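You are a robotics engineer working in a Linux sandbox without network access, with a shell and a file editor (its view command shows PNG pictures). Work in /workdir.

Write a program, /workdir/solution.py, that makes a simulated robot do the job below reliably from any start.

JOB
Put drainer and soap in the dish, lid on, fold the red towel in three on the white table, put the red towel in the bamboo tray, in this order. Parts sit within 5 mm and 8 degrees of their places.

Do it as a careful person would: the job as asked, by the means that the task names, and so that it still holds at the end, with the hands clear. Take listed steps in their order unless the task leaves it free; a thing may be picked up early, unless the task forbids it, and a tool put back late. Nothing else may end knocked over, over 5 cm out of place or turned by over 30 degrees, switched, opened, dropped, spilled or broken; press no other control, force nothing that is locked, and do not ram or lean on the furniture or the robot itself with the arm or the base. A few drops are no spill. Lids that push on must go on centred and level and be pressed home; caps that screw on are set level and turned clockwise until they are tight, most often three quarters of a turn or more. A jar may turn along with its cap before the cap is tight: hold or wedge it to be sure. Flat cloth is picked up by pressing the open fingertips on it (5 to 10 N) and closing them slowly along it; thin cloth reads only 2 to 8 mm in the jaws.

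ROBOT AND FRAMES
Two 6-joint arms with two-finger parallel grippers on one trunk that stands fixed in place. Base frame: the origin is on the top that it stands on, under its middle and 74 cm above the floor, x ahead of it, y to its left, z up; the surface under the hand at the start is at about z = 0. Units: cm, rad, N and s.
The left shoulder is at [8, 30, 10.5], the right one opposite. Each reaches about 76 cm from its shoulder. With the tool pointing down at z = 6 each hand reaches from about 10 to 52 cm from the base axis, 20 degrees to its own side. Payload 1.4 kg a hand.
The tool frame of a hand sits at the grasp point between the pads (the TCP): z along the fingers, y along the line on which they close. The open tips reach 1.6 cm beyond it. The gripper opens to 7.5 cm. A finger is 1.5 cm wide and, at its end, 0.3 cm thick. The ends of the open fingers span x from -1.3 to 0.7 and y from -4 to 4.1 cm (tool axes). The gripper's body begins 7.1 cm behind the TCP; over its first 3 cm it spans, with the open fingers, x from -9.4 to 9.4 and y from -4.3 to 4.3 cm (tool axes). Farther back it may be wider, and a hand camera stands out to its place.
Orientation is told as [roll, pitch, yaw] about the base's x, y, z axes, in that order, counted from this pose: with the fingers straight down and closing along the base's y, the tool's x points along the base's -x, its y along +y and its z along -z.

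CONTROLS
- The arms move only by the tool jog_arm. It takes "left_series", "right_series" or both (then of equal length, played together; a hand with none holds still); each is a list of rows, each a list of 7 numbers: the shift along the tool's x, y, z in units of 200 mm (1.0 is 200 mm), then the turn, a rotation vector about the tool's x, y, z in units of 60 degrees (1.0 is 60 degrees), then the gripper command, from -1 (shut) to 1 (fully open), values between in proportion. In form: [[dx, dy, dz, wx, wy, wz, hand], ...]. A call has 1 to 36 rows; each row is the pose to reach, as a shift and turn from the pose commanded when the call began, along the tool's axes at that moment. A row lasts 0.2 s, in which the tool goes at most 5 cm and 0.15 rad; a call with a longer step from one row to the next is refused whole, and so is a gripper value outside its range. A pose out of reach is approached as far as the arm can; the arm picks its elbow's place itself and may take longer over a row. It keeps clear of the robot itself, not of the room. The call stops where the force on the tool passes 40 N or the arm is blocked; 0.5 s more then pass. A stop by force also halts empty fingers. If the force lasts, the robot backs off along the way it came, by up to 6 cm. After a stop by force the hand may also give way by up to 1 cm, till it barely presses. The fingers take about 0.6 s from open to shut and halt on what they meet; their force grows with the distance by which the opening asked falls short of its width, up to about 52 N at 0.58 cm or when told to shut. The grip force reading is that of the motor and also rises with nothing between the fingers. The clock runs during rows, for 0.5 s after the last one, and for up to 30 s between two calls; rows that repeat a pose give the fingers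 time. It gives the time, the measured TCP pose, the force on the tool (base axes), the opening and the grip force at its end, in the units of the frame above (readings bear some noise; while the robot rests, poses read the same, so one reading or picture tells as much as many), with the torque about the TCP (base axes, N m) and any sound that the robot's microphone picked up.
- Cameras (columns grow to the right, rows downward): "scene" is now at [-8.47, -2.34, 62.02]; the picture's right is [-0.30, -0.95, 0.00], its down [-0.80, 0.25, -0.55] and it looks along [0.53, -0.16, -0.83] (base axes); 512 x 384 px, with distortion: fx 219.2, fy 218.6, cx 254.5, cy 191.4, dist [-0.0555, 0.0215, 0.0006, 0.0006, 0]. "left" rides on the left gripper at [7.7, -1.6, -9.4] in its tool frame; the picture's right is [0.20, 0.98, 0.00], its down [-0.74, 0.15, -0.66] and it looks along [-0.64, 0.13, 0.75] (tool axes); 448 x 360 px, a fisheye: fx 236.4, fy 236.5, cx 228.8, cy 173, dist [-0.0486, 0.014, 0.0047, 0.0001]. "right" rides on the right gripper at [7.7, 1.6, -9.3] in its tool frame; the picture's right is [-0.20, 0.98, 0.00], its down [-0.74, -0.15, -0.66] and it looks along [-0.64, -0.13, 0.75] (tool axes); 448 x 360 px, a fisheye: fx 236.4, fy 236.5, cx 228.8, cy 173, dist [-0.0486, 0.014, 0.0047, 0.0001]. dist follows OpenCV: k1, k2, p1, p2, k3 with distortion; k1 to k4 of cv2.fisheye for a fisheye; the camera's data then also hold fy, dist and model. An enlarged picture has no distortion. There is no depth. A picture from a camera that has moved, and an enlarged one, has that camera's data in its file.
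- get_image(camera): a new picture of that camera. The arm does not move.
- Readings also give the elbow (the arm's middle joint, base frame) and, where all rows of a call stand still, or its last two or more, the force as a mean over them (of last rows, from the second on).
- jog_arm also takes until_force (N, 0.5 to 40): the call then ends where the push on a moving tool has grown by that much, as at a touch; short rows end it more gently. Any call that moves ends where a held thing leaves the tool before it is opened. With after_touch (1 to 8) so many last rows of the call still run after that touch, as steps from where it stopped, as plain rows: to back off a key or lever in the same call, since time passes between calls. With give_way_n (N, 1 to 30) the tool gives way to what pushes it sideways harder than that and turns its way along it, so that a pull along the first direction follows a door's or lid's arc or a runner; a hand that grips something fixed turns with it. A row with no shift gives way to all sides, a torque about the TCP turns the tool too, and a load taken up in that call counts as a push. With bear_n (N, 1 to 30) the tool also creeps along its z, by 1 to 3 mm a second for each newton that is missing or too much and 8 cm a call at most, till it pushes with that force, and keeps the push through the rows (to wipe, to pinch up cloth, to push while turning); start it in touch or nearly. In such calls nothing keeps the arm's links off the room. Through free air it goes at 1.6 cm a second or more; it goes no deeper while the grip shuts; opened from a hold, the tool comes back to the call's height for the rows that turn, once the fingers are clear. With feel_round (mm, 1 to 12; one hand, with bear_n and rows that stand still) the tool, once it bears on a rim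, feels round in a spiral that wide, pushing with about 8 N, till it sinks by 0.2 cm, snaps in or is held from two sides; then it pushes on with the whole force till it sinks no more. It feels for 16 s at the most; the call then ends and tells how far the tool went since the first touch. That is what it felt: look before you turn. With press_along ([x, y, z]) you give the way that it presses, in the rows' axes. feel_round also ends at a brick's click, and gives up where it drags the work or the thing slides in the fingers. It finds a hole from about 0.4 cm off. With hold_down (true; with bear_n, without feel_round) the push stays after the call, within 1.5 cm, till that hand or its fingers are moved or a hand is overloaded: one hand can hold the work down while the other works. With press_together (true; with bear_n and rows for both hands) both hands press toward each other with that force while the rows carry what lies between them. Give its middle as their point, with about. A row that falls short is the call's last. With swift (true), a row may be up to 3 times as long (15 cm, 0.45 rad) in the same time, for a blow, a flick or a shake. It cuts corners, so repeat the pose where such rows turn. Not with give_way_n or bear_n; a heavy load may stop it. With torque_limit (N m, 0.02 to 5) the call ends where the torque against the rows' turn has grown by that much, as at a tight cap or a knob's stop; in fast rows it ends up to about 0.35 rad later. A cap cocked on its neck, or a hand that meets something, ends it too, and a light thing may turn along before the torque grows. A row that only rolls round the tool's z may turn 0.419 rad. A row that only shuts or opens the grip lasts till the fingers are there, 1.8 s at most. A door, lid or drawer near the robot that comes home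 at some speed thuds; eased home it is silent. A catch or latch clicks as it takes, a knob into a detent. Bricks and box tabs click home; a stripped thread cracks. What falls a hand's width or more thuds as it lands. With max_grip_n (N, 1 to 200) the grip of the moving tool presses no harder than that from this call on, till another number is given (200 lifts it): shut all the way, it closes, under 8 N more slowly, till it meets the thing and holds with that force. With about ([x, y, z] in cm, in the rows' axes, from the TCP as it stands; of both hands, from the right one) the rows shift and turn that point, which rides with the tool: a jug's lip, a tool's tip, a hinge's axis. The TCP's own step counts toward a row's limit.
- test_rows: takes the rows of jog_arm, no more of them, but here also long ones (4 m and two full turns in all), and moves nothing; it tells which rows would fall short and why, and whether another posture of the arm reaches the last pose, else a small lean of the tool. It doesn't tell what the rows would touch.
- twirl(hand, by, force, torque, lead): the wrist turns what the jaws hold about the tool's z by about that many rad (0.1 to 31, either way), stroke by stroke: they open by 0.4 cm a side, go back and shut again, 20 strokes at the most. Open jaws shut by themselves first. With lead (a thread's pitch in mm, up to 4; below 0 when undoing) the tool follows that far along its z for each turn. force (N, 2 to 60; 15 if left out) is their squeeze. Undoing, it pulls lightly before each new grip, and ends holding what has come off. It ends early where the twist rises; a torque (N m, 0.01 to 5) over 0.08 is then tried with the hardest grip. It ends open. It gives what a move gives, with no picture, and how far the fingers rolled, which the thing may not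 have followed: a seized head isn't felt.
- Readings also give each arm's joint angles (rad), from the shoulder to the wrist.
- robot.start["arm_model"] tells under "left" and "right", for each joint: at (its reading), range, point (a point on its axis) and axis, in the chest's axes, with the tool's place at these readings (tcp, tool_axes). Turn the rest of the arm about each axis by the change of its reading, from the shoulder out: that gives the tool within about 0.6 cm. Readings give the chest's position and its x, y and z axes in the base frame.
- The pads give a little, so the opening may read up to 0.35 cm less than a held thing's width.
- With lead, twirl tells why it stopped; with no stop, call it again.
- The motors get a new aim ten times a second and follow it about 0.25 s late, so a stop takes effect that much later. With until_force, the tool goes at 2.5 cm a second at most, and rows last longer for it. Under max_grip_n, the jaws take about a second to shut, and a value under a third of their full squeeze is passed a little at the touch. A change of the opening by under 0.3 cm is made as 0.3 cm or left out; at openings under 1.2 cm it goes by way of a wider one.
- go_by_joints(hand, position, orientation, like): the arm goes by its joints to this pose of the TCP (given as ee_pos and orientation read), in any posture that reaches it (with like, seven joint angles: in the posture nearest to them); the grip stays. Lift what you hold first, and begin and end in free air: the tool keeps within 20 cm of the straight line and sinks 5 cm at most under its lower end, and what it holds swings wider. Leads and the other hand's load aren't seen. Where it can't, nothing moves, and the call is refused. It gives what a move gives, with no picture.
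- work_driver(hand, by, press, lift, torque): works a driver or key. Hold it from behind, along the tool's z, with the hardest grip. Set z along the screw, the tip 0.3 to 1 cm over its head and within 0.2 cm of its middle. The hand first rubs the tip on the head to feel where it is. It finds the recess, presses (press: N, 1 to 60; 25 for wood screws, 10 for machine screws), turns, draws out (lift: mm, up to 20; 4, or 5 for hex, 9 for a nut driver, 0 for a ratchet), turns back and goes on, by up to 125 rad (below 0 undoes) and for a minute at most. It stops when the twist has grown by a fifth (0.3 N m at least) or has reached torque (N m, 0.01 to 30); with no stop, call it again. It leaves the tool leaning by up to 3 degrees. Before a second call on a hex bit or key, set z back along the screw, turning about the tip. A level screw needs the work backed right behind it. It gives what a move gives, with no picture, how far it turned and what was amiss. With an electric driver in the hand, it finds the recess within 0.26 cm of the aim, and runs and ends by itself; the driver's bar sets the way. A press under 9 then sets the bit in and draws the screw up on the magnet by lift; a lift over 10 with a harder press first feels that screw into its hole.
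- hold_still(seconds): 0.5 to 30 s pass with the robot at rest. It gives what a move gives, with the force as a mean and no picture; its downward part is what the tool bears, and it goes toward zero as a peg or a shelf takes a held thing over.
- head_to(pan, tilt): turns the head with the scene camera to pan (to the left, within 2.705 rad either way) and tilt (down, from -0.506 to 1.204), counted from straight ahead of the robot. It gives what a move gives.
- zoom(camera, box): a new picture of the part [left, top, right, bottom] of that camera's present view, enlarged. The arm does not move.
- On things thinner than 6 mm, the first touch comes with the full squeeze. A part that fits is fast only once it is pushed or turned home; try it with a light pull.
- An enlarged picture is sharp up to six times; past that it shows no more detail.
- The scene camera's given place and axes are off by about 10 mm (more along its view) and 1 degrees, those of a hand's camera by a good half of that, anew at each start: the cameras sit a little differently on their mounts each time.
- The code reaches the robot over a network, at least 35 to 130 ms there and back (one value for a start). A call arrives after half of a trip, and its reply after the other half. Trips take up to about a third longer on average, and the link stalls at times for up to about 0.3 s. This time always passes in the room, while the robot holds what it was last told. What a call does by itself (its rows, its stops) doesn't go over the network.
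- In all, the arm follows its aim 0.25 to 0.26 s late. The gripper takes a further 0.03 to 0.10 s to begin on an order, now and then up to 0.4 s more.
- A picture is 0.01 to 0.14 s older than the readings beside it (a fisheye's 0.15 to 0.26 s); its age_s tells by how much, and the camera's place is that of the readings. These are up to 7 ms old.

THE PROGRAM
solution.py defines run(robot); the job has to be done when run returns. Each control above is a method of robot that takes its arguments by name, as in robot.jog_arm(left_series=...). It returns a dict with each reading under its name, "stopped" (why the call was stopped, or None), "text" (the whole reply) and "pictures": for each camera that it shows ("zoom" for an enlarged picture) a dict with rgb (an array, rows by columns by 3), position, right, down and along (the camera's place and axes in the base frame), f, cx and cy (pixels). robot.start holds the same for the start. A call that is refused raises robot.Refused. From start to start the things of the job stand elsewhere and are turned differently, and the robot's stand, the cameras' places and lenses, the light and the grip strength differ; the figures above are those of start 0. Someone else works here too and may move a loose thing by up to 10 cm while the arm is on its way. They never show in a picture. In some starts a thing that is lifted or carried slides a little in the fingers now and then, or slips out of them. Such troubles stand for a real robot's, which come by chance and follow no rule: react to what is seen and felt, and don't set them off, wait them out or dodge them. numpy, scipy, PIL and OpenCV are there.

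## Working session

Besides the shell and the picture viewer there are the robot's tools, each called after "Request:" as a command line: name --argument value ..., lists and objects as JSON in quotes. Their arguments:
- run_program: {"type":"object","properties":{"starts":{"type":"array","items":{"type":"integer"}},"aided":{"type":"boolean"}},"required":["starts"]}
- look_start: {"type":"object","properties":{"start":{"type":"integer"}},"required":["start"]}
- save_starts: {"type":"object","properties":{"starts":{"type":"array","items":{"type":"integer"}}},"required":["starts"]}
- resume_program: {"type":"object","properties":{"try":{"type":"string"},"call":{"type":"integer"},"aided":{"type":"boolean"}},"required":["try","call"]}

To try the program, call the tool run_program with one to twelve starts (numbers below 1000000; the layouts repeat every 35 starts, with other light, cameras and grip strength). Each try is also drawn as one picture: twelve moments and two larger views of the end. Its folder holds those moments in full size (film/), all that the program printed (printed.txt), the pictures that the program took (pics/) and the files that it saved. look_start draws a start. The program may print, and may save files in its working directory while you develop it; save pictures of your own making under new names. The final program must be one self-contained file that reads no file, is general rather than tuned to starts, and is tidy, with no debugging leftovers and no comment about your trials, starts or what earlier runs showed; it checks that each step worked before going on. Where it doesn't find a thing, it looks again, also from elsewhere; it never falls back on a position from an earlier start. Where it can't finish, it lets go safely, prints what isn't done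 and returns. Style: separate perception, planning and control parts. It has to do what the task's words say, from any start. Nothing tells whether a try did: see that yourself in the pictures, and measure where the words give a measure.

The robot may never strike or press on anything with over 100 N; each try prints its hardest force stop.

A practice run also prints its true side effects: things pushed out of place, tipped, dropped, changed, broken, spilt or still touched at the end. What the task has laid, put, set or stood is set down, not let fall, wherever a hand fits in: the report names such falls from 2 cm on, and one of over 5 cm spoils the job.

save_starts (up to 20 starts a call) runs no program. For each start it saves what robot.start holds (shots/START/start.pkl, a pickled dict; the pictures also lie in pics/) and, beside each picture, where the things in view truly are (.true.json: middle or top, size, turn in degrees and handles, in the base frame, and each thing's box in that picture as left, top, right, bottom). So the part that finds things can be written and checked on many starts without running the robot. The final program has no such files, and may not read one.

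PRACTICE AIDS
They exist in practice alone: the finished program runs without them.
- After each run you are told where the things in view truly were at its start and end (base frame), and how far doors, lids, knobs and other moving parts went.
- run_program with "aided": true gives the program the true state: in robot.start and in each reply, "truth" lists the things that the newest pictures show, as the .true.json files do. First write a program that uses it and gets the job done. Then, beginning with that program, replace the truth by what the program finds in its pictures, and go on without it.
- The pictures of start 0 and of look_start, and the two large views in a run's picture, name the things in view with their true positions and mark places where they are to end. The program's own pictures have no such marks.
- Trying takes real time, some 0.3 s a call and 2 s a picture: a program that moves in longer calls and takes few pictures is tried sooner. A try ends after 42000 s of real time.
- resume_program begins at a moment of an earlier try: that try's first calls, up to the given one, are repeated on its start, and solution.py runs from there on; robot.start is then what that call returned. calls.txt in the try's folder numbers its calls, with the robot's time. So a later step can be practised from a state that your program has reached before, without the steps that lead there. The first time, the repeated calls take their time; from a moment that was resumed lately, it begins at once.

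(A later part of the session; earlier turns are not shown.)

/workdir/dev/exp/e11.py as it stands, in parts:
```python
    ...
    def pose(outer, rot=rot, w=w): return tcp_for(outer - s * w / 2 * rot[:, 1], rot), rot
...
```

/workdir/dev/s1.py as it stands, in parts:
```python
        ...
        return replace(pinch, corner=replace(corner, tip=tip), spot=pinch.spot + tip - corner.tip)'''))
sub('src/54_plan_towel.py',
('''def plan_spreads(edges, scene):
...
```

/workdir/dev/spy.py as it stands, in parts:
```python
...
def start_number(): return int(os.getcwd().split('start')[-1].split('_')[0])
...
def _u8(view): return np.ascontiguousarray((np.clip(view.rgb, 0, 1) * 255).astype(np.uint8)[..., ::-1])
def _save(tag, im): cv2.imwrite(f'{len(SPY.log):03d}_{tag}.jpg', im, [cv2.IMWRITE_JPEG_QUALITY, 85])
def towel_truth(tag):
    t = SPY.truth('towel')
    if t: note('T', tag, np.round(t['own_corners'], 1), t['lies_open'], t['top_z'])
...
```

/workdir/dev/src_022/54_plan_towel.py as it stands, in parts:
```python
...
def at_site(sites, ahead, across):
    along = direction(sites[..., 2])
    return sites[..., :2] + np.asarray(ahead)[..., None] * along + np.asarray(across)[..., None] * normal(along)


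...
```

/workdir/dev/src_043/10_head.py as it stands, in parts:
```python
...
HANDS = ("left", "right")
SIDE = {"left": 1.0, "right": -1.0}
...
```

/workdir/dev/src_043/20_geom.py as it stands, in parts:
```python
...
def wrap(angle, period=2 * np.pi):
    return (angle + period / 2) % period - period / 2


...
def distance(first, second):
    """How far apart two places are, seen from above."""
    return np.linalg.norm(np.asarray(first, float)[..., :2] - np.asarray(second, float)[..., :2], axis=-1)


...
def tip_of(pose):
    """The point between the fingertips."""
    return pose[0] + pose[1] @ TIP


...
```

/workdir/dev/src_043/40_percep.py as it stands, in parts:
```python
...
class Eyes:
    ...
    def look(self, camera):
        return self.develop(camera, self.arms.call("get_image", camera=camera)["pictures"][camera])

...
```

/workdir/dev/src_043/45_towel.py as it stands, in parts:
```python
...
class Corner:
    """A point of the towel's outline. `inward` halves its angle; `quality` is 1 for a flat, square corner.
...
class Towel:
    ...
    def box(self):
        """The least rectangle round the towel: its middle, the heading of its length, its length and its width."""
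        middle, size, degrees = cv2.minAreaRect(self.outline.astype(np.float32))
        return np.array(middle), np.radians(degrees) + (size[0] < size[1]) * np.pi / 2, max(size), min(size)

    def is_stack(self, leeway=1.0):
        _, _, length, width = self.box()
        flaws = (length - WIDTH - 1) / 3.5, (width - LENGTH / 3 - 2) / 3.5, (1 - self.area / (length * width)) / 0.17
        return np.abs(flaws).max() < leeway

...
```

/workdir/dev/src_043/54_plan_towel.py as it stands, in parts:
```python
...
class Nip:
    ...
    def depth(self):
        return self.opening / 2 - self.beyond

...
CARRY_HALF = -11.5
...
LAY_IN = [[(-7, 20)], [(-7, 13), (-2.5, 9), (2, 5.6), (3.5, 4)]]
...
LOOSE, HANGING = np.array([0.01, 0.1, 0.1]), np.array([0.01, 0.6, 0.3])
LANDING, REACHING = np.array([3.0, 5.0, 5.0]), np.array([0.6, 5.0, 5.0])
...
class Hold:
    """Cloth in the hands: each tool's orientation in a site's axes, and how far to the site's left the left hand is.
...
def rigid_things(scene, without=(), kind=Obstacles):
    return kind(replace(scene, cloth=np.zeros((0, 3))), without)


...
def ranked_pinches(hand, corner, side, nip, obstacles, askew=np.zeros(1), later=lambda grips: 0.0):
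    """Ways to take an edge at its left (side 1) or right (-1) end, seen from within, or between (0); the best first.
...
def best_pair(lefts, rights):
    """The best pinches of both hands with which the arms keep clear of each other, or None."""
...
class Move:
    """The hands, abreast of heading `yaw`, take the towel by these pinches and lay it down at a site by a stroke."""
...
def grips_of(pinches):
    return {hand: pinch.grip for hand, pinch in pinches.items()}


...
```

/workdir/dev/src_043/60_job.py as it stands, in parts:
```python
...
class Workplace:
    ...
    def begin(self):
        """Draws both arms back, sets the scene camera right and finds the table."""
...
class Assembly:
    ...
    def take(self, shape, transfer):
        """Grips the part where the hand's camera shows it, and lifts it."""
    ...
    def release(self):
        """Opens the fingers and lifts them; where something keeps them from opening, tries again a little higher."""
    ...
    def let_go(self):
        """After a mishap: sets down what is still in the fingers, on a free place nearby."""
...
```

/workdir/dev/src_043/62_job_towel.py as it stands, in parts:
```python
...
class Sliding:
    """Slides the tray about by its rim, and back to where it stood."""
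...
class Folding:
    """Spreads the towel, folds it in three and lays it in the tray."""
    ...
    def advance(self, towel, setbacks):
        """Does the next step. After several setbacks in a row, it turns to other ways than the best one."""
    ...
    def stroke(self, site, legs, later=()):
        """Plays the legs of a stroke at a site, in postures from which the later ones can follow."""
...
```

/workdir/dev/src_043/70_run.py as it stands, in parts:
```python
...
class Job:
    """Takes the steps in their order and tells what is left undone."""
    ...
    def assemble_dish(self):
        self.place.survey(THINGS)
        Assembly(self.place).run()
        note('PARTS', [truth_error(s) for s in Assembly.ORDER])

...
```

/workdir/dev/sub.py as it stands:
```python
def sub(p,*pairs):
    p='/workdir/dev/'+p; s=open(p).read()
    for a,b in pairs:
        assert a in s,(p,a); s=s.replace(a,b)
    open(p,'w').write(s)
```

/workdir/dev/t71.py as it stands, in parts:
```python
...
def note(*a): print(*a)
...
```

```bash
cd /workdir/dev; cat src/20_geom.py src/40_percep.py
```

```text
# ======================================================================================================================
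# Geometry and the model of the arms
# ======================================================================================================================

DOWN = np.diag([-1.0, 1.0, -1.0])
OPEN = 7.5
TIP = np.array([0.1, 0.0, 1.6])
SHOULDER_HEIGHT, SHOULDER_OUT = 10.48, 2.0
UPPER_ARM, FOREARM, WRIST, ELBOW_BEND = 26.4, 25.23, 7.4, 0.2403
WRIST_TO_TCP = np.array([4.41, 0.0, 16.63])
LIMITS = np.array([[-2.58, 3.02], [-1.536, 2.059], [0.5, 3.054], [-1.536, 1.536], [0.035, 3.107], [-2.059, 2.059]])
DEAD_BAND = np.array([0.006, 0.013, 0.010, 0.011, 0.002, 0.006])
STIFFNESS = np.array([8000.0, 8000.0, 8000.0, 1000.0, 1000.0, 1000.0])
PARKED = np.array([0.0, -0.62, 1.42, 1.0, np.pi / 2, 0.0])
OUT_OF_THE_WAY = np.array([0.0, -0.62, 0.0, 0.0, np.pi / 2, 0.0])
LOOKOUT = np.array([0.0, 0.1, 1.25, 1.5, np.pi / 2, 0.0])
POLE_RADIUS, FOOT_RADIUS, FOOT_HEIGHT = 2.2, 5.0, 6.5

# Spheres that cover an arm: link (0 base, 1 upper arm, 2 forearm, 3 wrist, 4 tool), place in its frame, radius.
ARM_SPHERES = np.array([
    [0, 0, 0, 2, 6], [0, 0, 0, 6, 5.9], [0, 1.9, 0, 9.1, 5.9], [0, 0, 7, 0, 3], [0, 1.3, -7.7, 1.1, 4.7],
    [1, 0, 0, 5.5, 4.8], [1, 0, 0, 14, 3.6], [1, 0, 0, 21, 4.4], [1, 0, 0, 26.4, 5],
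    [2, -3, -1.5, 6, 4.3], [2, -2.1, 0.5, 12, 3], [2, -2, 0.5, 17, 2.8], [2, -1.8, 0.5, 22, 2.6],
    [3, -0.6, -1, -0.4, 3.5], [3, -0.6, -1, 5.6, 3], [3, -7.4, 0, 7.2, 3.1],
    [4, -4.4, 0, -14.3, 3.2], [4, -4.4, 0, -10, 3.2], [4, -8.4, 4, -8.5, 2], [4, -8.4, -4, -8.5, 2],
    [4, -0.8, 3.3, -8.3, 1.9], [4, -0.8, -3.3, -8.3, 1.9], [4, 3.5, -0.8, -10.5, 1.3], [4, 7.9, -1.7, -10.5, 2.2]])
LINK = ARM_SPHERES[:, 0].astype(int)
RADII = ARM_SPHERES[:, 4]
OWN_BODY = np.flatnonzero((LINK == 0) | ((LINK == 1) & (ARM_SPHERES[:, 3] < 18)))
OWN_HAND = np.flatnonzero(LINK >= 3)


def turn_about(axis, angle):
    """Rotation matrices about a base axis (0, 1, 2) for an angle or an array of them."""
    angle = np.asarray(angle, float)
    first, second = (axis + 1) % 3, (axis + 2) % 3
    out = np.zeros(angle.shape + (3, 3))
    out[..., axis, axis] = 1.0
    out[..., first, first] = out[..., second, second] = np.cos(angle)
    out[..., second, first] = np.sin(angle)
    out[..., first, second] = -np.sin(angle)
    return out


def rotation_vector(rot):
    return Rotation.from_matrix(rot).as_rotvec()


def rotation_matrix(vector):
    return Rotation.from_rotvec(vector).as_matrix()


def unit(vector):
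    return np.asarray(vector, float) / np.linalg.norm(vector, axis=-1, keepdims=True)


def heading(vector):
    return np.arctan2(vector[..., 1], vector[..., 0])


def direction(angle):
    return np.stack([np.cos(angle), np.sin(angle)], -1)


def normal(vector):
    """A plane vector turned left by a right angle."""
    return np.stack([-vector[..., 1], vector[..., 0]], -1)


def wrap(angle, period=2 * np.pi):
    return (angle + period / 2) % period - period / 2


def at_height(xy, z):
    xy = np.asarray(xy, float)[..., :2]
    return np.concatenate([xy, np.broadcast_to(z, xy.shape[:-1])[..., None]], -1)


def tool_axes(yaw, tilt=0.0, toward=None):
    """The fingers down and turned by yaw, then swung up by tilt so that they point to the heading `toward`."""
    toward = yaw if toward is None else toward
    return turn_about(2, toward) @ turn_about(1, -np.asarray(tilt)) @ turn_about(2, np.asarray(yaw) - toward) @ DOWN


def standing(xy, yaw, height=0.0):
    return at_height(xy, height), turn_about(2, yaw)


def yaw_of(pose):
    return heading(pose[1][..., 0])


def placed(points, pose):
    return pose[0] + points @ pose[1].T


def compose(outer, inner):
    return placed(inner[0], outer), outer[1] @ inner[1]


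def inverted(pose):
    return -pose[0] @ pose[1], pose[1].T


def raised(pose, by):
    return pose[0] + by * UP, pose[1]


def distance(first, second):
    """How far apart two places are, seen from above."""
    return np.linalg.norm(np.asarray(first, float)[..., :2] - np.asarray(second, float)[..., :2], axis=-1)


def square_grid(centre, half, step):
    line = np.arange(-half, half + step / 2, step)
    return np.asarray(centre, float)[:2] + np.stack(np.meshgrid(line, line), -1)


def every(*choices):
    """All combinations of one value from each of these, a row for each."""
    return np.array(list(itertools.product(*choices)))


def first_found(results):
    """The first result that is not None, or None."""
    return next((result for result in results if result is not None), None)


def hinge(value):
    return np.maximum(value, 0)


def at_site(sites, ahead, across):
    """A point given in the axes of a site, which is a place on the table with a heading: (x, y, yaw)."""
    along = direction(sites[..., 2])
    return sites[..., :2] + np.asarray(ahead)[..., None] * along + np.asarray(across)[..., None] * normal(along)


def site_between(left, right):
    return np.append((left[:2] + right[:2]) / 2, heading(normal(right - left)))


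def blend(first, second, share):
    """The pose that lies this share of the way from the first to the second."""
    turn = rotation_vector(first[1].T @ second[1])
    return first[0] + (second[0] - first[0]) * share, first[1] @ rotation_matrix(turn * share)


def tip_of(pose):
    """The point between the fingertips."""
    return pose[0] + pose[1] @ TIP


def tcp_for(tip, rot):
    return np.asarray(tip, float) - rot @ TIP


def arm_base(hand):
    return np.array([6.0, 30.0 * SIDE[hand], 0.0])


def bearing(hand, point):
    return heading(np.asarray(point, float)[..., :2] - arm_base(hand)[:2])


def link_frames(hand, joints):
    """Origins and axes of the five links, the tool last, for one set of joint angles or an array of them."""
    q = np.moveaxis(np.asarray(joints, float), -1, 0)
    base = turn_about(2, -SIDE[hand] * q[0])
    upper = base @ turn_about(1, q[1])
    fore = base @ turn_about(1, q[1] + q[2] - ELBOW_BEND)
    wrist = base @ turn_about(1, q[1] + q[2] + q[3])
    tool = wrist @ turn_about(0, -SIDE[hand] * (q[4] - np.pi / 2)) @ turn_about(2, -SIDE[hand] * q[5])
    shoulder = arm_base(hand) + SHOULDER_HEIGHT * UP + SHOULDER_OUT * base[..., 0]
    elbow = shoulder + UPPER_ARM * upper[..., 2]
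    knuckle = elbow + FOREARM * fore[..., 2]
    tcp = knuckle + WRIST * wrist[..., 2] + tool @ WRIST_TO_TCP
    origins = np.stack([np.broadcast_to(arm_base(hand), tcp.shape), shoulder, elbow, knuckle, tcp], -2)
    return origins, np.stack([base, upper, fore, wrist, tool], -3)


def forward(hand, joints):
    origins, axes = link_frames(hand, joints)
    return origins[..., 4, :], axes[..., 4, :, :]


def inverse(hand, position, rot):
    """Joint angles (elbow up) for one pose or an array of them; NaN where the arm is too short."""
    wrist = position - rot @ WRIST_TO_TCP - arm_base(hand) - SHOULDER_HEIGHT * UP
    azimuth = heading(wrist)
    local = turn_about(2, -azimuth) @ rot
    pitch = np.arctan2(local[..., 0, 2], local[..., 2, 2]) % (2 * np.pi)
    sideways = -np.arcsin(np.clip(local[..., 1, 2], -1, 1))
    roll = np.arctan2(local[..., 1, 0], local[..., 1, 1])
    out = np.hypot(wrist[..., 0], wrist[..., 1]) - SHOULDER_OUT - WRIST * np.sin(pitch)
    up = wrist[..., 2] - WRIST * np.cos(pitch)
    cosine = (out ** 2 + up ** 2 - UPPER_ARM ** 2 - FOREARM ** 2) / (2 * UPPER_ARM * FOREARM)
    cosine = np.where(np.abs(cosine) <= 1, cosine, np.nan)
    elbow = np.arccos(cosine)
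    shoulder = np.arctan2(out, up) - np.arctan2(FOREARM * np.sin(elbow), UPPER_ARM + FOREARM * cosine)
    return np.stack([-SIDE[hand] * azimuth, shoulder, elbow + ELBOW_BEND, pitch - shoulder - elbow - ELBOW_BEND,
                     np.pi / 2 - SIDE[hand] * sideways, -SIDE[hand] * roll], -1)


def joint_room(joints):
    """How far the joints are from their nearest end; negative where the pose is out of reach."""
    return np.nan_to_num(np.minimum(joints - LIMITS[:, 0], LIMITS[:, 1] - joints).min(-1), nan=-1.0)


def pose_room(hand, position, rot):
    return joint_room(inverse(hand, position, rot))


def falls_short(hand, pose, farther, higher):
    """Whether the pose would be out of reach if it were so much farther out and higher."""
    return pose_room(hand, pose[0] + at_height(farther * direction(bearing(hand, pose[0])), higher), pose[1]) < 0.02


def leaning(hand, pose, by):
    """The pose with the fingers swung outward, away from the arm's base."""
    return pose[0], rotation_matrix(-by * at_height(normal(direction(bearing(hand, pose[0]))), 0.0)) @ pose[1]


def reaching(hand, pose, most_lean):
    """Joint angles for a pose, with the tool leaning outward as little as it has to; None if that is too much."""
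    options = (inverse(hand, *leaning(hand, pose, lean)) for lean in np.arange(0, most_lean + 1e-6, 0.02))
    return next((joints for joints in options if joint_room(joints) > 0.02), None)


def within_limits(joints, room):
    return np.clip(joints, LIMITS[:, 0] + room, LIMITS[:, 1] - room)


def within_reach(hand, pose):
    """The pose with the tool leaning outward as far as it has to or, if that is no help, with a joint at its end."""
    joints = reaching(hand, pose, 0.6)
    joints = within_limits(inverse(hand, *pose[:2]), 0.02) if joints is None else joints
    return pose if np.isnan(joints).any() else forward(hand, joints)


def pressing(hand, pose, force):
    """The command with which the soft joints press the fingertips, at rest at this pose, down with this force."""
    joints = inverse(hand, *pose[:2])
    levers = (tip_of(forward(hand, joints + 1e-4 * np.eye(6))) - tip_of(forward(hand, joints)))[:, 2] / 1e-4
    return (*forward(hand, within_limits(joints - force * levers / STIFFNESS, 0.01)), *pose[2:])


def arm_spheres(hand, joints, opening=0.0):
    """Centres and radii of spheres that cover the arm; the last eight are the fingers, the very last two their tips."""
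    origins, axes = link_frames(hand, np.nan_to_num(joints))
    half = opening / 2
    fingers = np.array([[x, side * (half + y), z, radius] for x, y, z, radius in
                        ((-2.6, 1.0, -5.5, 1.7), (-1.5, 0.7, -3.0, 1.3), (-0.7, 0.4, -0.8, 1.0), (-0.3, 0.1, 0.9, 0.7))
                        for side in (-1, 1)])
    places = np.vstack([ARM_SPHERES[:, 1:4] * [1, SIDE[hand], 1], fingers[:, :3]])
    links = np.append(LINK, [4] * len(fingers))
    centres = origins[..., links, :] + np.einsum("...kab,kb->...ka", axes[..., links, :, :], places)
    return centres, np.append(RADII, fingers[:, 3])


def sphere_gap(first, second):
    apart = np.linalg.norm(first[0][..., :, None, :] - second[0][..., None, :, :], axis=-1)
    return (apart - first[1][:, None] - second[1]).min((-1, -2))


def body_gap(points):
    """How far points near the table are from the arms' base plates and the camera pole."""
    plates = np.abs(np.abs(points[..., :2]) - (6, 30)) - (4.5, 10.5)
    return np.minimum(np.linalg.norm(np.maximum(plates, 0), axis=-1), distance(points, (0, 0)) - 5.5)


def own_gap(spheres):
    """The least gap between an arm's hand and its own base, and between the arm and the camera pole."""
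    centres, radii = spheres
    hand = np.append(OWN_HAND, np.arange(len(RADII), len(radii)))
    to_base = sphere_gap((centres[..., hand, :], radii[hand]), (centres[..., OWN_BODY, :], radii[OWN_BODY]))
    pole = np.where(centres[..., 2] - radii < FOOT_HEIGHT, FOOT_RADIUS, POLE_RADIUS)
    return np.minimum(to_base, (np.hypot(centres[..., 0], centres[..., 1]) - radii - pole).min(-1))


# ======================================================================================================================
# Perception: cameras and colours
# ======================================================================================================================

@dataclass
class View:
    """A picture with its camera.

    The columns of `axes` are the picture's right, its down and the line of sight; `hidden` marks the robot itself.
    """
    rgb: np.ndarray
    position: np.ndarray
    axes: np.ndarray
    matrix: np.ndarray
    distortion: np.ndarray
    fisheye: bool
    hidden: np.ndarray = False

    @classmethod
    def of(cls, picture):
        matrix = np.array([[picture["f"], 0, picture["cx"]], [0, picture.get("fy", picture["f"]), picture["cy"]],
                           [0, 0, 1.0]])
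        axes = Rotation.from_matrix(np.array([picture["right"], picture["down"], picture["along"]]).T).as_matrix()
        return cls(np.asarray(picture["rgb"]), np.array(picture["position"], float), axes, matrix,
                   np.array(picture.get("dist", np.zeros(5)), float), picture.get("model") == "fisheye")

    def moved(self, correction):
        """The same picture from a camera that is shifted and turned by six numbers in its own axes."""
        return replace(self, position=self.position + self.axes @ correction[:3],
                       axes=self.axes @ rotation_matrix(correction[3:]))

    def project(self, points):
        local = (np.asarray(points, float) - self.position) @ self.axes
        across = np.maximum(np.hypot(local[..., 0], local[..., 1]), 1e-9)
        if self.fisheye:
            angle = np.arctan2(across, local[..., 2])
            flat = local[..., :2] * (angle * np.polyval([*self.distortion[::-1], 1], angle ** 2) / across)[..., None]
        else:
            k1, k2, p1, p2, k3 = self.distortion
            x, y = np.moveaxis(local[..., :2] / np.maximum(local[..., 2:], 1e-3), -1, 0)
            r2 = x * x + y * y
            gain = np.polyval([k3, k2, k1, 1], np.minimum(r2, 3.0))
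            flat = np.stack([x * gain + 2 * p1 * x * y + p2 * (r2 + 2 * x * x),
                             y * gain + 2 * p2 * x * y + p1 * (r2 + 2 * y * y)], -1)
        return flat * self.matrix[[0, 1], [0, 1]] + self.matrix[:2, 2]

    def rays(self, pixels):
        pixels = np.asarray(pixels, float)
        flat = (pixels - self.matrix[:2, 2]) / self.matrix[[0, 1], [0, 1]]
        if self.fisheye:
            angle = radius = np.maximum(np.linalg.norm(flat, axis=-1, keepdims=True), 1e-9)
            for _ in range(6):
                angle = radius / np.polyval([*self.distortion[::-1], 1], angle ** 2)
            local = np.concatenate([flat / radius * np.sin(angle), np.cos(angle)], -1)
        else:
            if self.distortion.any():
                flat = cv2.undistortPoints(pixels.reshape(-1, 1, 2), self.matrix, self.distortion).reshape(flat.shape)
            local = unit(at_height(flat, 1.0))
        return local @ self.axes.T

    def on_plane(self, pixels, height):
        """Where the pixels' rays meet the level plane at this height."""
        rays = self.rays(pixels)
        return self.position + rays * ((height - self.position[2]) / np.minimum(rays[..., 2], -1e-3))[..., None]

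    def sees(self, points, border=2):
        pixels = self.project(points)
        ahead = (np.asarray(points, float) - self.position) @ self.axes[:, 2] > 0.5
        return ahead & np.all((pixels >= border) & (pixels < np.array(self.rgb.shape[1::-1]) - 1 - border), -1)


def sample(image, pixels):
    """Interpolated values of an image at an array of pixel places."""
    pixels = np.asarray(pixels, np.float32)
    grid = pixels.reshape(-1, pixels.shape[-2], 2) if pixels.ndim > 1 else pixels.reshape(1, 1, 2)
    values = cv2.remap(image, grid, None, cv2.INTER_LINEAR, borderMode=cv2.BORDER_REPLICATE)
    return values.reshape(pixels.shape[:-1] + image.shape[2:])


def scale_at(view, point):
    """Pixels to a centimetre."""
    return np.linalg.norm(view.project(point + 0.1 * view.axes[:, 0]) - view.project(point)) * 10


def hull_mask(view, groups, margin=0.0):
    """The pixels inside the convex hull of any of these groups of pixels, or within a margin of it."""
    mask = np.zeros(view.rgb.shape[:2], np.uint8)
    for pixels in groups:
        hull = cv2.convexHull(np.clip(np.round(pixels), -4000, 4000).astype(np.int32).reshape(-1, 2))
        cv2.fillPoly(mask, [hull], 1)
        cv2.polylines(mask, [hull], True, 1, 1 + int(2 * margin))
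    return mask.astype(bool)


# Each material's hue, how far that may stray (degrees), and its least saturation in the shade and in glare.
COLOURS = {"red": (6, 14, 0.38, 0.32), "wood": (35, 13, 0.29, 0.16), "teal": (160, 48, 0.12, 0.12),
           "purple": (290, 56, 0.12, 0.12), "leaf": (150, 40, 0.25, 0.25)}
FINGERTIP = np.array([0.48, 0.17, 1.6])
FINGER = np.array([[0.55, 0, 1.6], [0.55, 0.35, 1.6], [-0.6, 0, 1.6], [0.6, 0, -1], [-1.3, 0, -1], [0.5, 2.4, -5],
                   [0.5, 2.6, -7], [0.3, 0, -7], [-4, 0, -7], [-4, 2.6, -7], [-0.3, 1.3, -2]])
PLATE_HOLES = np.array([[4, 21, 0.1], [8, 21, 0.1], [4, 25, 0.1], [8, 25, 0.1], [4, 35, 0.1], [4, 39, 0.1]])


def white_point(rgb):
    """The colour of the bright, nearly grey surfaces in a picture, with a mean of one."""
    pixels = rgb[::3, ::3].reshape(-1, 3).astype(np.float32)
    high, low = pixels.max(1), pixels.min(1)
    pixels = pixels[(high < 250) & (low > 0.55 * high) & (low > 40)]
    if len(pixels) < 200:
        return None
    pixels = pixels[pixels.sum(1) >= np.percentile(pixels.sum(1), 60)]
    return np.median(pixels / pixels.mean(1, keepdims=True), 0)


def balanced(rgb, white):
    """The picture as floats without its colour cast; burnt-out pixels stay white."""
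    rgb = rgb.astype(np.float32)
    burnt = np.clip((rgb.max(-1, keepdims=True) - 240) / 15, 0, 1) * (rgb.min(-1, keepdims=True) > 190)
    return (rgb / white * (1 - burnt) + rgb.max(-1, keepdims=True) * burnt).astype(np.float32) / 255


def colour_strength(rgb, material):
    """How much each pixel looks like the material, from 0 to 1."""
    hue, spread, *saturations = COLOURS[material]
    hsv = cv2.cvtColor(cv2.GaussianBlur(rgb, (0, 0), 0.8), cv2.COLOR_RGB2HSV)
    saturation = np.interp(hsv[..., 2], (0.55, 0.85), saturations).astype(np.float32)
    by_hue = 0.5 + (spread - np.abs(wrap(hsv[..., 0] - hue, 360))) / (0.6 * spread)
    by_saturation = 0.5 + (hsv[..., 1] - saturation) / np.minimum(1.2 * saturation, 0.2)
    by_chroma = hsv[..., 1] * hsv[..., 2] / 0.045 - 0.5
    return np.clip(np.minimum(np.minimum(by_hue, by_saturation), by_chroma), 0, 1)


def colour_mask(rgb, material):
    return colour_strength(rgb, material) > 0.5


def fingertips(pose, opening):
    """The two corners of the fingers that stand out farthest in the hand's own picture."""
    return pose[0] + (FINGERTIP + [0, opening / 2, 0]) * [[1, -1, 1], [1, 1, 1]] @ pose[1].T


def find_fingertip(brightness, guess):
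    """The apex of the dark finger that reaches up to about this pixel, or None where the contrast is poor."""
    zoom, (left, top) = 4, np.round(guess).astype(int) - (28, 24)
    window = cv2.resize(brightness[top:top + 64, left:left + 56], None, fx=zoom, fy=zoom, interpolation=cv2.INTER_CUBIC)
    dark, bright = np.percentile(window, 6), np.percentile(window[:40 * zoom], 30)
    if bright < 1.7 * dark + 0.06:
        return None
    labels, _ = ndimage.label(window < (1.2 * dark + 0.8 * bright) / 2)
    at_foot = np.bincount(labels[-1], minlength=2)[1:]
    rows, columns = np.nonzero(labels == at_foot.argmax() + 1)
    if not at_foot.any() or rows.min() == 0:
        return None
    apex = rows < rows.min() + 2 * zoom
    return (np.array([columns[apex].mean(), rows.min()]) + 0.5) / zoom - 0.5 + (left, top)


def fit_camera(view, points, pixels, spread, noise):
    """Moves the camera, in units of `spread`, until it shows the points at these pixels."""
    def misses(x):
        return np.append((view.moved(x * spread).project(points) - pixels).ravel() / noise, x)

    return least_squares(misses, np.zeros(6))


def mount_correction(view, tips, brightness):
    """The shift of a hand's camera that puts the fingertips where its picture shows them, or None."""
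    found = [find_fingertip(brightness, pixel) for pixel in view.project(tips)]
    if any(pixel is None for pixel in found):
        return None
    spread = np.array([0.3, 0.3, 0.75, 0.008, 0.008, 0.008])
    fit = fit_camera(view, tips, found, spread, 0.5)
    return fit.x * spread if fit.cost < 14 else None


def find_holes(view, holes):
    """Pairs of a base plate's hole and the pixel at which a close-up shows it."""
    brightness = cv2.GaussianBlur(view.rgb.max(-1), (0, 0), 1.0)
    size = np.linalg.norm(view.project(holes[0] + [0, 0.55, 0]) - view.project(holes[0]))
    plate = cv2.morphologyEx(brightness, cv2.MORPH_OPEN, np.ones((int(2 * size), int(2 * size))))
    table = np.percentile(brightness, 80)
    labels, _ = ndimage.label((brightness - plate > 0.35 * (table - plate)) & (plate < 0.62 * table))
    spots = []
    for index, box in enumerate(ndimage.find_objects(labels), 1):
        rows, columns = np.nonzero(labels[box] == index)
        extent = np.array([np.ptp(columns), np.ptp(rows)]) + 1
        if extent.min() > 0.7 * size and extent.max() < 1.5 * size and len(rows) > 0.65 * extent.prod():
            spots.append((columns.mean() + box[1].start, rows.mean() + box[0].start))
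    if not spots:
        return []
    offsets = np.array(spots)[None] - view.project(holes)[:, None]
    misses = np.linalg.norm(offsets[None] - offsets.reshape(-1, 1, 1, 2), axis=-1)
    votes = (misses.min(2) < 1.2 * size).sum(1) - np.linalg.norm(offsets.reshape(-1, 2), axis=1) / (7 * size)
    misses = misses[votes.argmax()]
    return [(hole, spots[row.argmin()]) for hole, row in zip(holes, misses) if row.min() < 1.2 * size]


def scene_correction(whole, close_ups):
    """The shift of the scene camera that puts the holes of the base plates where the close-ups show them, or None."""
    holes, pixels = [], []
    for hand, view in close_ups.items():
        found = find_holes(view, PLATE_HOLES * [1, SIDE[hand], 1])
        if len(found) < 3:
            return None
        holes += [hole for hole, _ in found]
        pixels += [whole.project(view.on_plane(pixel, 0.0)) for _, pixel in found]
    spread = np.array([0.6, 0.6, 0.9, 0.011, 0.011, 0.011])
    holes, pixels = np.array(holes), np.array(pixels)
    while len(holes) >= 6:
        fit = fit_camera(whole, holes, pixels, spread, 0.08)
        misses = np.linalg.norm(fit.fun[:-6].reshape(-1, 2), axis=1)
        if misses.max() < 4:
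            return fit.x * spread
        holes, pixels = np.delete(holes, misses.argmax(), 0), np.delete(pixels, misses.argmax(), 0)
    return None


def robot_mask(view, camera, arms):
    """The part of a picture that the robot hides."""
    if camera in HANDS:
        finger = FINGER + [0, arms.width(camera) / 2, 0]
        fingers = [view.project(placed(finger * [1, side, 1], arms.pose(camera))) for side in (-1, 1)]
        unlit = ndimage.binary_opening(view.rgb.max(-1) < 0.1, iterations=4)
        return hull_mask(view, fingers, 3) | ndimage.binary_dilation(unlit, iterations=4)
    groups = []
    for hand in HANDS:
        rings = []
        for centre, radius in list(zip(*arm_spheres(hand, arms.joints(hand), arms.width(hand))))[5:]:
            ray = unit(centre - view.position)
            if ray @ view.axes[:, 2] > 0.5:
                across = unit(np.cross(ray, view.axes[:, 1]))
                ring = direction(np.arange(0, 6.2, 0.52)) @ np.stack([across, np.cross(ray, across)])
                rings.append(view.project(centre + radius * ring))
                groups.append(np.concatenate(rings[-2:]))
    return hull_mask(view, groups)


class Eyes:
    """Takes pictures, and gives them free of colour cast and with the cameras' places corrected."""

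    def __init__(self, arms):
        self.arms = arms
        self.white = {camera: np.ones(3) for camera in ("scene", *HANDS)}
        self.correction = {camera: np.zeros(6) for camera in self.white}
        self.mounts = {hand: [] for hand in HANDS}
        for camera, picture in arms.reading.get("pictures", {}).items():
            self.develop(camera, picture)

    def develop(self, camera, picture):
        view = View.of(picture)
        white = white_point(view.rgb)
        if white is not None:
            self.white[camera] = white
        view.rgb = balanced(view.rgb, self.white[camera])
        if camera in HANDS and self.arms.opening[camera] == OPEN and len(self.mounts[camera]) < 5:
            tips = fingertips(self.arms.pose(camera), self.arms.width(camera))
            mount = mount_correction(view, tips, view.rgb.max(-1))
            if mount is not None:
                self.mounts[camera].append(mount)
                self.correction[camera] = np.median(self.mounts[camera], 0)
        return self.corrected(camera, view)

    def corrected(self, camera, view):
        view = view.moved(self.correction[camera])
        return replace(view, hidden=robot_mask(view, camera, self.arms))

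    def look(self, camera):
        return self.develop(camera, self.arms.call("get_image", camera=camera)["pictures"][camera])

    def enlarge(self, camera, whole, points):
        """A close-up that holds these points; `whole` is a picture of that camera from where it is now."""
        pixels = whole.project(np.reshape(points, (-1, 3)))
        frame = np.array(whole.rgb.shape[1::-1], float)
        size = frame * np.clip((np.ptp(pixels, axis=0) / frame).max(), 1 / 6, 0.98)
        corner = np.clip((pixels.min(0) + pixels.max(0) - size) / 2, 0, frame - size - 0.01)
        reply = self.arms.call("zoom", camera=camera, box=[float(value) for value in (*corner, *(corner + size))])
        view = View.of(reply["pictures"]["zoom"])
        view.rgb = balanced(view.rgb, self.white[camera])
        return self.corrected(camera, view)

    def calibrate_scene(self):
        """Corrects the scene camera's place by the base plates, which have to be in view."""
        self.correction["scene"] = np.zeros(6)
        whole = self.look("scene")
        plates = {hand: self.enlarge("scene", whole, arm_base(hand) + [[-6, -13, 0], [6, 13, 0]]) for hand in HANDS}
        correction = scene_correction(whole, plates)
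        if correction is not None:
            self.correction["scene"] = correction
        return correction is not None
```

```bash
cd /workdir/dev
python3 - <<'E'
from sub import sub
sub('src/54_plan_towel.py',('return self.opening / 2 - self.beyond','return self.opening / 2 * np.cos(self.lean) - self.beyond'))
E
cat > exp/e17.py <<'E'
def keep_hands(*a): pass
def keep_scene(*a): pass
def keep_fit(*a): pass
VAR = dict(A=AT_STACK, B=replace(AT_STACK, opening=6.5, lean=0.45, slide=3.2), C=replace(AT_STACK, opening=6.0, lean=0.7, slide=4.0))
@guarded
def run(robot):
    global AT_STACK
    J = Job(robot); J.place.begin(); J.assemble_dish(); F = Folding(J.place, Sliding(J.place))
    for k in range(5):
        try:
            towel = F.look()
            if F.folded is not None: break
            F.advance(towel, 0)
        except Failed as e: note('failed', e); F.let_go()
    for name in ['BCAB', 'CBAC', 'BACB', 'CABC'][start_number() % 4]:
        if not towel.is_stack(1.3): return note('NO STACK')
        AT_STACK = VAR[name]; note('VAR', name)
        middle, along, _, width = towel.box(); across = F.folded + wrap(along + np.pi / 2 - F.folded, np.pi); stack = np.array([*middle, across])
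        spots = {h: Corner(at_site(stack, width / 2 - 0.25, SIDE[h] * CARRY_HALF), across + np.pi, juts=False) for h in HANDS}
        pinches = best_pair(*(ranked_pinches(h, spots[h], 0, AT_STACK, rigid_things(F.scene)) for h in HANDS))
        if not pinches: note('no pinch'); continue
        try:
            F.take(Move(pinches, across, Hold(grips_of(pinches), CARRY_HALF, HANGING, REACHING, most_twist=0.65), stack, LAY_IN))
            F.hold.half = -distance(*(tip_of(F.arms.pose(h)) for h in HANDS)) / 2
            F.stroke(stack, [[(-5, 19)]], LAY_IN[1:]); F.eyes.look('scene'); towel_truth('up')
            note('TIPS', [tip_of(F.arms.pose(h)) for h in HANDS], [F.arms.width(h) for h in HANDS])
            for h in HANDS: _save(f'up_{h}', _u8(F.eyes.look(h)))
            F.stroke(stack, [[(a, z - 0.6) for a, z in LAY_IN[1]]]); F.release(0.5, 6.0)
        except Failed as e: note('failed', e); F.let_go()
        towel = F.look()
E
bash mk.sh e17; grep -n "Nip(" exp/e15.py exp/e11.py | head
```

```text
exp/e15.py:12:    for way, goal, nip in [(-1, (38, 1, -0.1), Nip(opening=7.0, beyond=1.0, lean=0.2, slide=1.5, press=5.0, thickness=0.6)),
exp/e15.py:13:                      (1, (38, 2, 0.1), Nip(opening=7.0, beyond=1.0, lean=0.13, press=8.0, thickness=0.6)),
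exp/e15.py:14:                      (-1, (39, 1, 0.0), Nip(opening=7.0, beyond=0.7, lean=0.15, press=8.0, thickness=0.6))]:
exp/e11.py:5:    nip = Nip(w, -1.2, lean)
```

Request:
run_program --starts '[455,456,457,458,475,476,477,478,479,480,482,485]' --aided true

```text
start 455: the program ran to its end; ended at 417 s after 346 calls; force stops 6, the hardest at 40 N; side effects: none; picture: runs/044_start455/film.png
truly, at the start (base frame, cm): teal soap dish middle [36.2, -34.8, 0.7], turned 57.0 degrees; slatted soap drainer middle [46.4, -19.6, 0.7], turned 160.0 degrees; purple soap bar middle [35.4, -11.2, 1.0], turned -110.0 degrees; teal china lid middle [18.6, -16.9, 3.2], turned -149.0 degrees; red towel middle [43.0, 4.0, 1.8], its own corners [[56.0, 10.4, 0.3], [40.1, 10.7, 0.3], [22.4, 2.6, 0.5], [48.8, -9.4, 0.3]], 33% lying open; white table top [31.8, 7.7, 0.0], turned 76.0 degrees; bamboo tray inside top [47.2, 46.7, 0.6], turned 97.0 degrees; bamboo tray middle [47.2, 46.7, 1.4], turned 97.0 degrees
truly, at the end (base frame, cm): teal soap dish middle [35.9, -34.6, 0.7], turned 57.0 degrees; teal china lid middle [35.8, -34.6, 3.7], turned -123.0 degrees; red towel middle [42.8, -8.1, 1.2], its own corners [[51.5, -25.3, 0.3], [47.6, 4.2, 0.3], [28.8, 3.0, 0.3], [31.0, -8.3, 0.3]], 37% lying open; white table top [31.8, 7.7, 0.0], turned 76.0 degrees; bamboo tray inside top [47.2, 46.7, 0.6], turned 97.0 degrees

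start 456: the program ran to its end; ended at 389 s after 294 calls; force stops 4, the hardest at 46 N; side effects: none; picture: runs/044_start456/film.png
truly, at the start (base frame, cm): teal soap dish middle [29.5, -15.7, 0.7], turned 160.0 degrees; slatted soap drainer middle [28.7, 4.7, 0.7], turned 119.0 degrees; purple soap bar middle [47.3, -7.7, 1.0], turned 30.0 degrees; teal china lid middle [14.7, 13.3, 3.2], turned -87.0 degrees; red towel middle [52.7, 8.2, 2.0], its own corners [[66.3, 2.8, 0.7], [55.3, 14.6, 0.3], [37.9, 21.7, 1.7], [48.6, -3.7, 0.3]], 29% lying open; white table top [45.7, 22.0, 0.0], turned 32.0 degrees; bamboo tray inside top [78.5, 42.1, 0.6], turned 44.0 degrees; bamboo tray middle [78.5, 42.1, 1.4], turned 44.0 degrees
truly, at the end (base frame, cm): teal soap dish middle [29.6, -15.2, 0.7], turned 159.0 degrees; teal china lid middle [29.7, -15.0, 3.7], turned -21.0 degrees; red towel middle [37.0, 11.7, 1.0], its own corners [[42.3, -4.3, 2.1], [45.1, 25.4, 2.5], [30.1, 26.8, 0.5], [28.2, -1.7, 0.4]], 34% lying open; white table top [45.7, 22.0, 0.0], turned 32.0 degrees; bamboo tray inside top [78.5, 42.1, 0.6], turned 44.0 degrees

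start 457: the program ran to its end; ended at 341 s after 252 calls; force stops 0; side effects: none; picture: runs/044_start457/film.png
truly, at the start (base frame, cm): teal soap dish middle [20.4, -21.2, 0.7], turned -87.0 degrees; slatted soap drainer middle [21.9, 5.6, 0.7], turned 129.0 degrees; purple soap bar middle [42.7, -1.4, 1.0], turned -75.0 degrees; teal china lid middle [10.0, -7.6, 3.2], turned -128.0 degrees; red towel middle [35.0, 20.1, 2.0], its own corners [[46.5, 28.5, 2.3], [32.3, 26.8, 0.3], [16.9, 23.0, 4.4], [39.8, 7.5, 0.3]], 29% lying open; white table top [27.0, 24.4, 0.0], turned 56.0 degrees; bamboo tray inside top [55.7, 54.8, 0.6], turned 52.0 degrees; bamboo tray middle [55.7, 54.8, 1.4], turned 52.0 degrees
truly, at the end (base frame, cm): teal soap dish middle [19.8, -21.2, 0.7], turned -87.0 degrees; teal china lid middle [19.6, -21.4, 3.7], turned -87.0 degrees; red towel middle [31.2, -1.7, 1.0], its own corners [[24.2, -15.8, 3.3], [48.9, -3.3, 0.3], [40.8, 10.3, 0.3], [15.5, -4.1, 0.3]], 37% lying open; white table top [27.0, 24.4, 0.0], turned 56.0 degrees; bamboo tray inside top [55.7, 54.8, 0.6], turned 52.0 degrees

start 458: the program ran to its end; ended at 442 s after 357 calls; force stops 5, the hardest at 44 N; side effects: none; picture: runs/044_start458/film.png
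truly, at the start (base frame, cm): teal soap dish middle [30.4, -19.6, 0.7], turned 174.0 degrees; slatted soap drainer middle [43.7, -16.0, 0.7], turned 56.0 degrees; purple soap bar middle [50.6, -0.8, 1.0], turned -154.0 degrees; teal china lid middle [48.5, -35.7, 3.2], turned 175.0 degrees; red towel middle [35.9, 7.8, 2.0], its own corners [[48.0, 16.0, 0.9], [32.0, 13.4, 0.3], [16.5, 4.5, 2.7], [43.4, -2.6, 0.3]], 29% lying open; white table top [24.8, 5.7, 0.0], turned 89.0 degrees; bamboo tray inside top [37.3, 33.7, 0.6], turned 97.0 degrees; bamboo tray middle [37.3, 33.7, 1.4], turned 97.0 degrees
truly, at the end (base frame, cm): teal soap dish middle [30.8, -19.0, 0.7], turned 173.0 degrees; teal china lid middle [31.0, -18.9, 3.7], turned 173.0 degrees; red towel middle [42.1, 1.9, 0.9], its own corners [[42.7, -14.7, 2.5], [54.3, 12.1, 0.3], [37.5, 17.2, 0.3], [29.7, -10.5, 0.4]], 38% lying open; white table top [24.8, 5.7, 0.0], turned 89.0 degrees; bamboo tray inside top [37.3, 54.3, 0.6], turned 83.0 degrees

start 475: the program ran to its end; ended at 412 s after 325 calls; force stops 3, the hardest at 40 N; side effects: none; picture: runs/044_start475/film.png
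truly, at the start (base frame, cm): teal soap dish middle [32.2, -30.3, 0.7], turned 65.0 degrees; slatted soap drainer middle [31.1, -15.0, 0.7], turned 143.0 degrees; purple soap bar middle [48.9, -24.0, 1.0], turned -141.0 degrees; teal china lid middle [14.5, -16.6, 3.2], turned 128.0 degrees; red towel middle [40.0, 8.0, 2.0], its own corners [[49.0, 19.9, 1.8], [35.3, 14.0, 0.3], [21.0, 0.7, 0.3], [49.7, -1.9, 0.5]], 33% lying open; white table top [25.4, 9.1, 0.0], turned 78.0 degrees; bamboo tray inside top [45.1, 45.5, 0.6], turned 69.0 degrees; bamboo tray middle [45.1, 45.5, 1.4], turned 69.0 degrees
truly, at the end (base frame, cm): teal soap dish middle [32.8, -30.5, 0.7], turned 65.0 degrees; teal china lid middle [32.9, -30.5, 3.7], turned 65.0 degrees; red towel middle [40.0, -8.0, 1.3], its own corners [[48.2, -19.9, 1.9], [42.3, 8.3, 1.0], [36.2, -7.7, 0.3], [34.4, -21.6, 0.3]], 34% lying open; white table top [25.4, 9.1, 0.0], turned 78.0 degrees; bamboo tray inside top [45.1, 45.5, 0.6], turned 69.0 degrees

start 476: the program ran to its end; ended at 333 s after 283 calls; force stops 4, the hardest at 40 N; side effects: none; picture: runs/044_start476/film.png
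truly, at the start (base frame, cm): teal soap dish middle [19.3, -46.3, 0.7], turned 12.0 degrees; slatted soap drainer middle [49.5, -34.2, 0.7], turned 48.0 degrees; purple soap bar middle [45.0, -21.5, 1.0], turned 3.0 degrees; teal china lid middle [25.6, -28.6, 3.2], turned 146.0 degrees; red towel middle [37.4, -4.5, 2.0], its own corners [[43.8, 8.5, 0.8], [31.1, -1.1, 0.3], [27.8, -8.1, 3.0], [49.1, -10.4, 0.3]], 27% lying open; white table top [26.8, -3.4, 0.0], turned 90.0 degrees; bamboo tray inside top [39.8, 30.3, 0.6], turned 105.0 degrees; bamboo tray middle [39.8, 30.3, 1.4], turned 105.0 degrees
truly, at the end (base frame, cm): teal soap dish middle [19.6, -47.0, 0.7], turned 11.0 degrees; teal china lid middle [19.7, -46.9, 3.7], turned -169.0 degrees; red towel middle [40.0, -9.7, 1.4], its own corners [[45.9, -22.4, 2.7], [45.5, 6.7, 1.1], [28.9, -9.1, 0.3], [31.9, -21.2, 0.3]], 32% lying open; white table top [26.8, -3.4, 0.0], turned 90.0 degrees; bamboo tray inside top [39.7, 40.0, 0.6], turned 105.0 degrees

start 477: the program ran to its end; ended at 277 s after 228 calls; force stops 2, the hardest at 40 N; side effects: none; picture: runs/044_start477/film.png
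truly, at the start (base frame, cm): teal soap dish middle [40.7, -32.2, 0.7], turned 68.0 degrees; slatted soap drainer middle [54.8, -23.7, 0.7], turned -55.0 degrees; purple soap bar middle [40.3, -18.0, 1.0], turned 157.0 degrees; teal china lid middle [19.0, -24.3, 3.2], turned 99.0 degrees; red towel middle [36.9, 2.7, 1.9], its own corners [[49.1, 10.4, 0.3], [33.4, 8.9, 0.4], [17.2, -0.2, 3.1], [43.8, -9.5, 0.3]], 32% lying open; white table top [31.4, 6.0, 0.0], turned 81.0 degrees; bamboo tray inside top [47.0, 38.8, 0.6], turned 67.0 degrees; bamboo tray middle [47.0, 38.8, 1.4], turned 67.0 degrees
truly, at the end (base frame, cm): teal soap dish middle [40.1, -31.9, 0.7], turned 69.0 degrees; teal china lid middle [40.0, -32.0, 3.7], turned 70.0 degrees; red towel middle [38.2, -6.2, 0.9], its own corners [[43.5, -22.3, 0.3], [49.0, 6.8, 0.7], [32.9, 11.7, 0.3], [23.0, -15.3, 0.3]], 43% lying open; white table top [31.4, 6.0, 0.0], turned 81.0 degrees; bamboo tray inside top [47.0, 38.8, 0.6], turned 67.0 degrees

start 478: the program ran to its end; ended at 430 s after 330 calls; force stops 1, the hardest at 52 N; side effects: none; picture: runs/044_start478/film.png
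truly, at the start (base frame, cm): teal soap dish middle [36.0, -46.4, 0.7], turned -13.0 degrees; slatted soap drainer middle [46.2, -26.5, 0.7], turned 51.0 degrees; purple soap bar middle [25.2, -23.8, 1.0], turned 13.0 degrees; teal china lid middle [18.4, -41.6, 3.2], turned 88.0 degrees; red towel middle [29.5, -4.9, 2.0], its own corners [[42.0, 2.5, 0.9], [26.1, 1.1, 0.3], [10.3, -6.3, 2.5], [37.0, -16.3, 0.3]], 29% lying open; white table top [23.5, -1.0, 0.0], turned 84.0 degrees; bamboo tray inside top [39.5, 37.2, 0.6], turned 102.0 degrees; bamboo tray middle [39.5, 37.2, 1.4], turned 102.0 degrees
truly, at the end (base frame, cm): teal soap dish middle [36.1, -46.4, 0.7], turned -13.0 degrees; teal china lid middle [36.3, -46.4, 3.7], turned 167.0 degrees; red towel middle [36.0, -6.7, 0.9], its own corners [[28.2, -20.9, 0.3], [27.3, 7.5, 0.6], [39.8, 8.9, 1.2], [44.1, -20.3, 2.4]], 35% lying open; white table top [23.5, -1.0, 0.0], turned 84.0 degrees; bamboo tray inside top [39.5, 37.2, 0.6], turned 102.0 degrees; bamboo tray middle [39.5, 37.2, 1.4], turned 102.0 degrees

start 479: the program ran to its end; ended at 317 s after 244 calls; force stops 3, the hardest at 47 N; side effects: none; picture: runs/044_start479/film.png
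truly, at the start (base frame, cm): teal soap dish middle [39.0, -50.8, 0.7], turned -43.0 degrees; slatted soap drainer middle [19.6, -24.3, 0.7], turned 81.0 degrees; purple soap bar middle [51.4, -26.9, 1.0], turned 135.0 degrees; teal china lid middle [12.3, -48.5, 3.2], turned 62.0 degrees; red towel middle [34.0, -12.0, 1.9], its own corners [[45.4, -3.4, 0.3], [30.3, -5.8, 0.3], [14.8, -16.6, 3.2], [42.4, -23.3, 0.3]], 32% lying open; white table top [26.1, -8.2, 0.0], turned 77.0 degrees; bamboo tray inside top [44.7, 19.2, 0.6], turned 67.0 degrees; bamboo tray middle [44.7, 19.2, 1.4], turned 67.0 degrees; lint roller middle [9.1, 53.0, 2.6], turned 81.0 degrees
truly, at the end (base frame, cm): teal soap dish middle [39.0, -50.8, 0.7], turned -43.0 degrees; teal china lid middle [39.1, -51.0, 3.7], turned 137.0 degrees; red towel middle [19.0, 7.4, 2.9], its own corners [[22.6, 2.1, 0.3], [29.8, 9.5, 0.3], [21.7, 13.3, 3.2], [11.2, 10.0, 0.3]], 19% lying open; white table top [26.1, -8.2, 0.0], turned 77.0 degrees; bamboo tray inside top [51.5, 37.4, 0.6], turned 65.0 degrees

start 480: the program ran to its end; ended at 409 s after 353 calls; force stops 3, the hardest at 57 N; side effects: none; picture: runs/044_start480/film.png
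truly, at the start (base frame, cm): teal soap dish middle [40.1, -33.0, 0.7], turned -32.0 degrees; slatted soap drainer middle [50.9, -3.3, 0.7], turned -68.0 degrees; purple soap bar middle [40.4, -15.5, 1.0], turned -3.0 degrees; teal china lid middle [23.5, -23.4, 3.2], turned -118.0 degrees; red towel middle [36.5, 8.3, 1.9], its own corners [[47.4, 16.9, 0.3], [32.1, 13.7, 0.3], [26.8, 10.2, 3.6], [44.5, -2.5, 0.3]], 28% lying open; white table top [26.9, 9.5, 0.0], turned 84.0 degrees; bamboo tray inside top [39.4, 36.4, 0.6], turned 84.0 degrees; bamboo tray middle [39.4, 36.4, 1.4], turned 84.0 degrees
truly, at the end (base frame, cm): teal soap dish middle [40.7, -32.2, 0.7], turned -31.0 degrees; teal china lid middle [40.9, -32.2, 3.7], turned 149.0 degrees; red towel middle [39.3, -0.9, 1.2], its own corners [[48.1, -15.2, 0.9], [42.9, 12.4, 1.1], [26.3, 7.3, 0.3], [36.0, -1.8, 0.3]], 33% lying open; white table top [26.9, 9.5, 0.0], turned 84.0 degrees; bamboo tray inside top [39.4, 36.4, 0.6], turned 84.0 degrees; bamboo tray middle [39.4, 36.4, 1.4], turned 84.0 degrees

start 482: the program ran to its end; ended at 448 s after 341 calls; force stops 2, the hardest at 42 N; side effects: none; picture: runs/044_start482/film.png
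truly, at the start (base frame, cm): teal soap dish middle [37.1, -43.3, 0.7], turned 68.0 degrees; slatted soap drainer middle [53.7, -29.5, 0.7], turned -57.0 degrees; purple soap bar middle [50.9, -17.5, 1.0], turned 160.0 degrees; teal china lid middle [25.6, -24.8, 3.2], turned -76.0 degrees; red towel middle [37.8, 2.7, 2.0], its own corners [[46.5, 9.6, 3.8], [36.9, 10.8, 0.3], [18.3, 3.7, 0.3], [38.0, -9.8, 0.3]], 29% lying open; white table top [27.3, 1.2, 0.0], turned 83.0 degrees; bamboo tray inside top [41.6, 25.1, 0.6], turned 67.0 degrees; bamboo tray middle [41.6, 25.1, 1.4], turned 67.0 degrees
truly, at the end (base frame, cm): teal soap dish middle [37.6, -43.4, 0.7], turned 68.0 degrees; teal china lid middle [37.7, -43.6, 3.7], turned -112.0 degrees; red towel middle [39.2, -5.6, 1.1], its own corners [[37.4, -20.2, 0.3], [32.0, 7.3, 0.3], [47.0, 9.5, 1.5], [47.3, -20.1, 0.3]], 33% lying open; white table top [27.3, 1.2, 0.0], turned 83.0 degrees; bamboo tray inside top [47.4, 38.3, 0.6], turned 67.0 degrees

start 485: the program ran to its end; ended at 390 s after 316 calls; force stops 6, the hardest at 48 N; side effects: none; picture: runs/044_start485/film.png
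truly, at the start (base frame, cm): teal soap dish middle [33.6, -38.5, 0.7], turned 44.0 degrees; slatted soap drainer middle [53.8, -10.3, 0.7], turned -162.0 degrees; purple soap bar middle [36.0, -23.5, 1.0], turned -100.0 degrees; teal china lid middle [17.7, -7.0, 3.2], turned -51.0 degrees; red towel middle [33.1, 7.8, 2.0], its own corners [[44.3, 17.0, 0.4], [28.8, 13.4, 0.3], [13.8, 2.6, 2.3], [41.9, -1.9, 0.3]], 29% lying open; white table top [27.6, 9.5, 0.0], turned 84.0 degrees; bamboo tray inside top [37.6, 50.0, 0.6], turned 82.0 degrees; bamboo tray middle [37.6, 50.0, 1.4], turned 82.0 degrees
truly, at the end (base frame, cm): teal soap dish middle [33.6, -38.5, 0.7], turned 44.0 degrees; teal china lid middle [33.5, -38.7, 3.7], turned -135.0 degrees; red towel middle [35.5, -6.4, 1.0], its own corners [[49.4, -15.0, 0.3], [33.8, 9.8, 2.0], [21.6, 2.5, 0.3], [34.4, -22.5, 0.3]], 35% lying open; white table top [27.6, 9.5, 0.0], turned 84.0 degrees; bamboo tray inside top [37.6, 50.0, 0.6], turned 82.0 degrees
```

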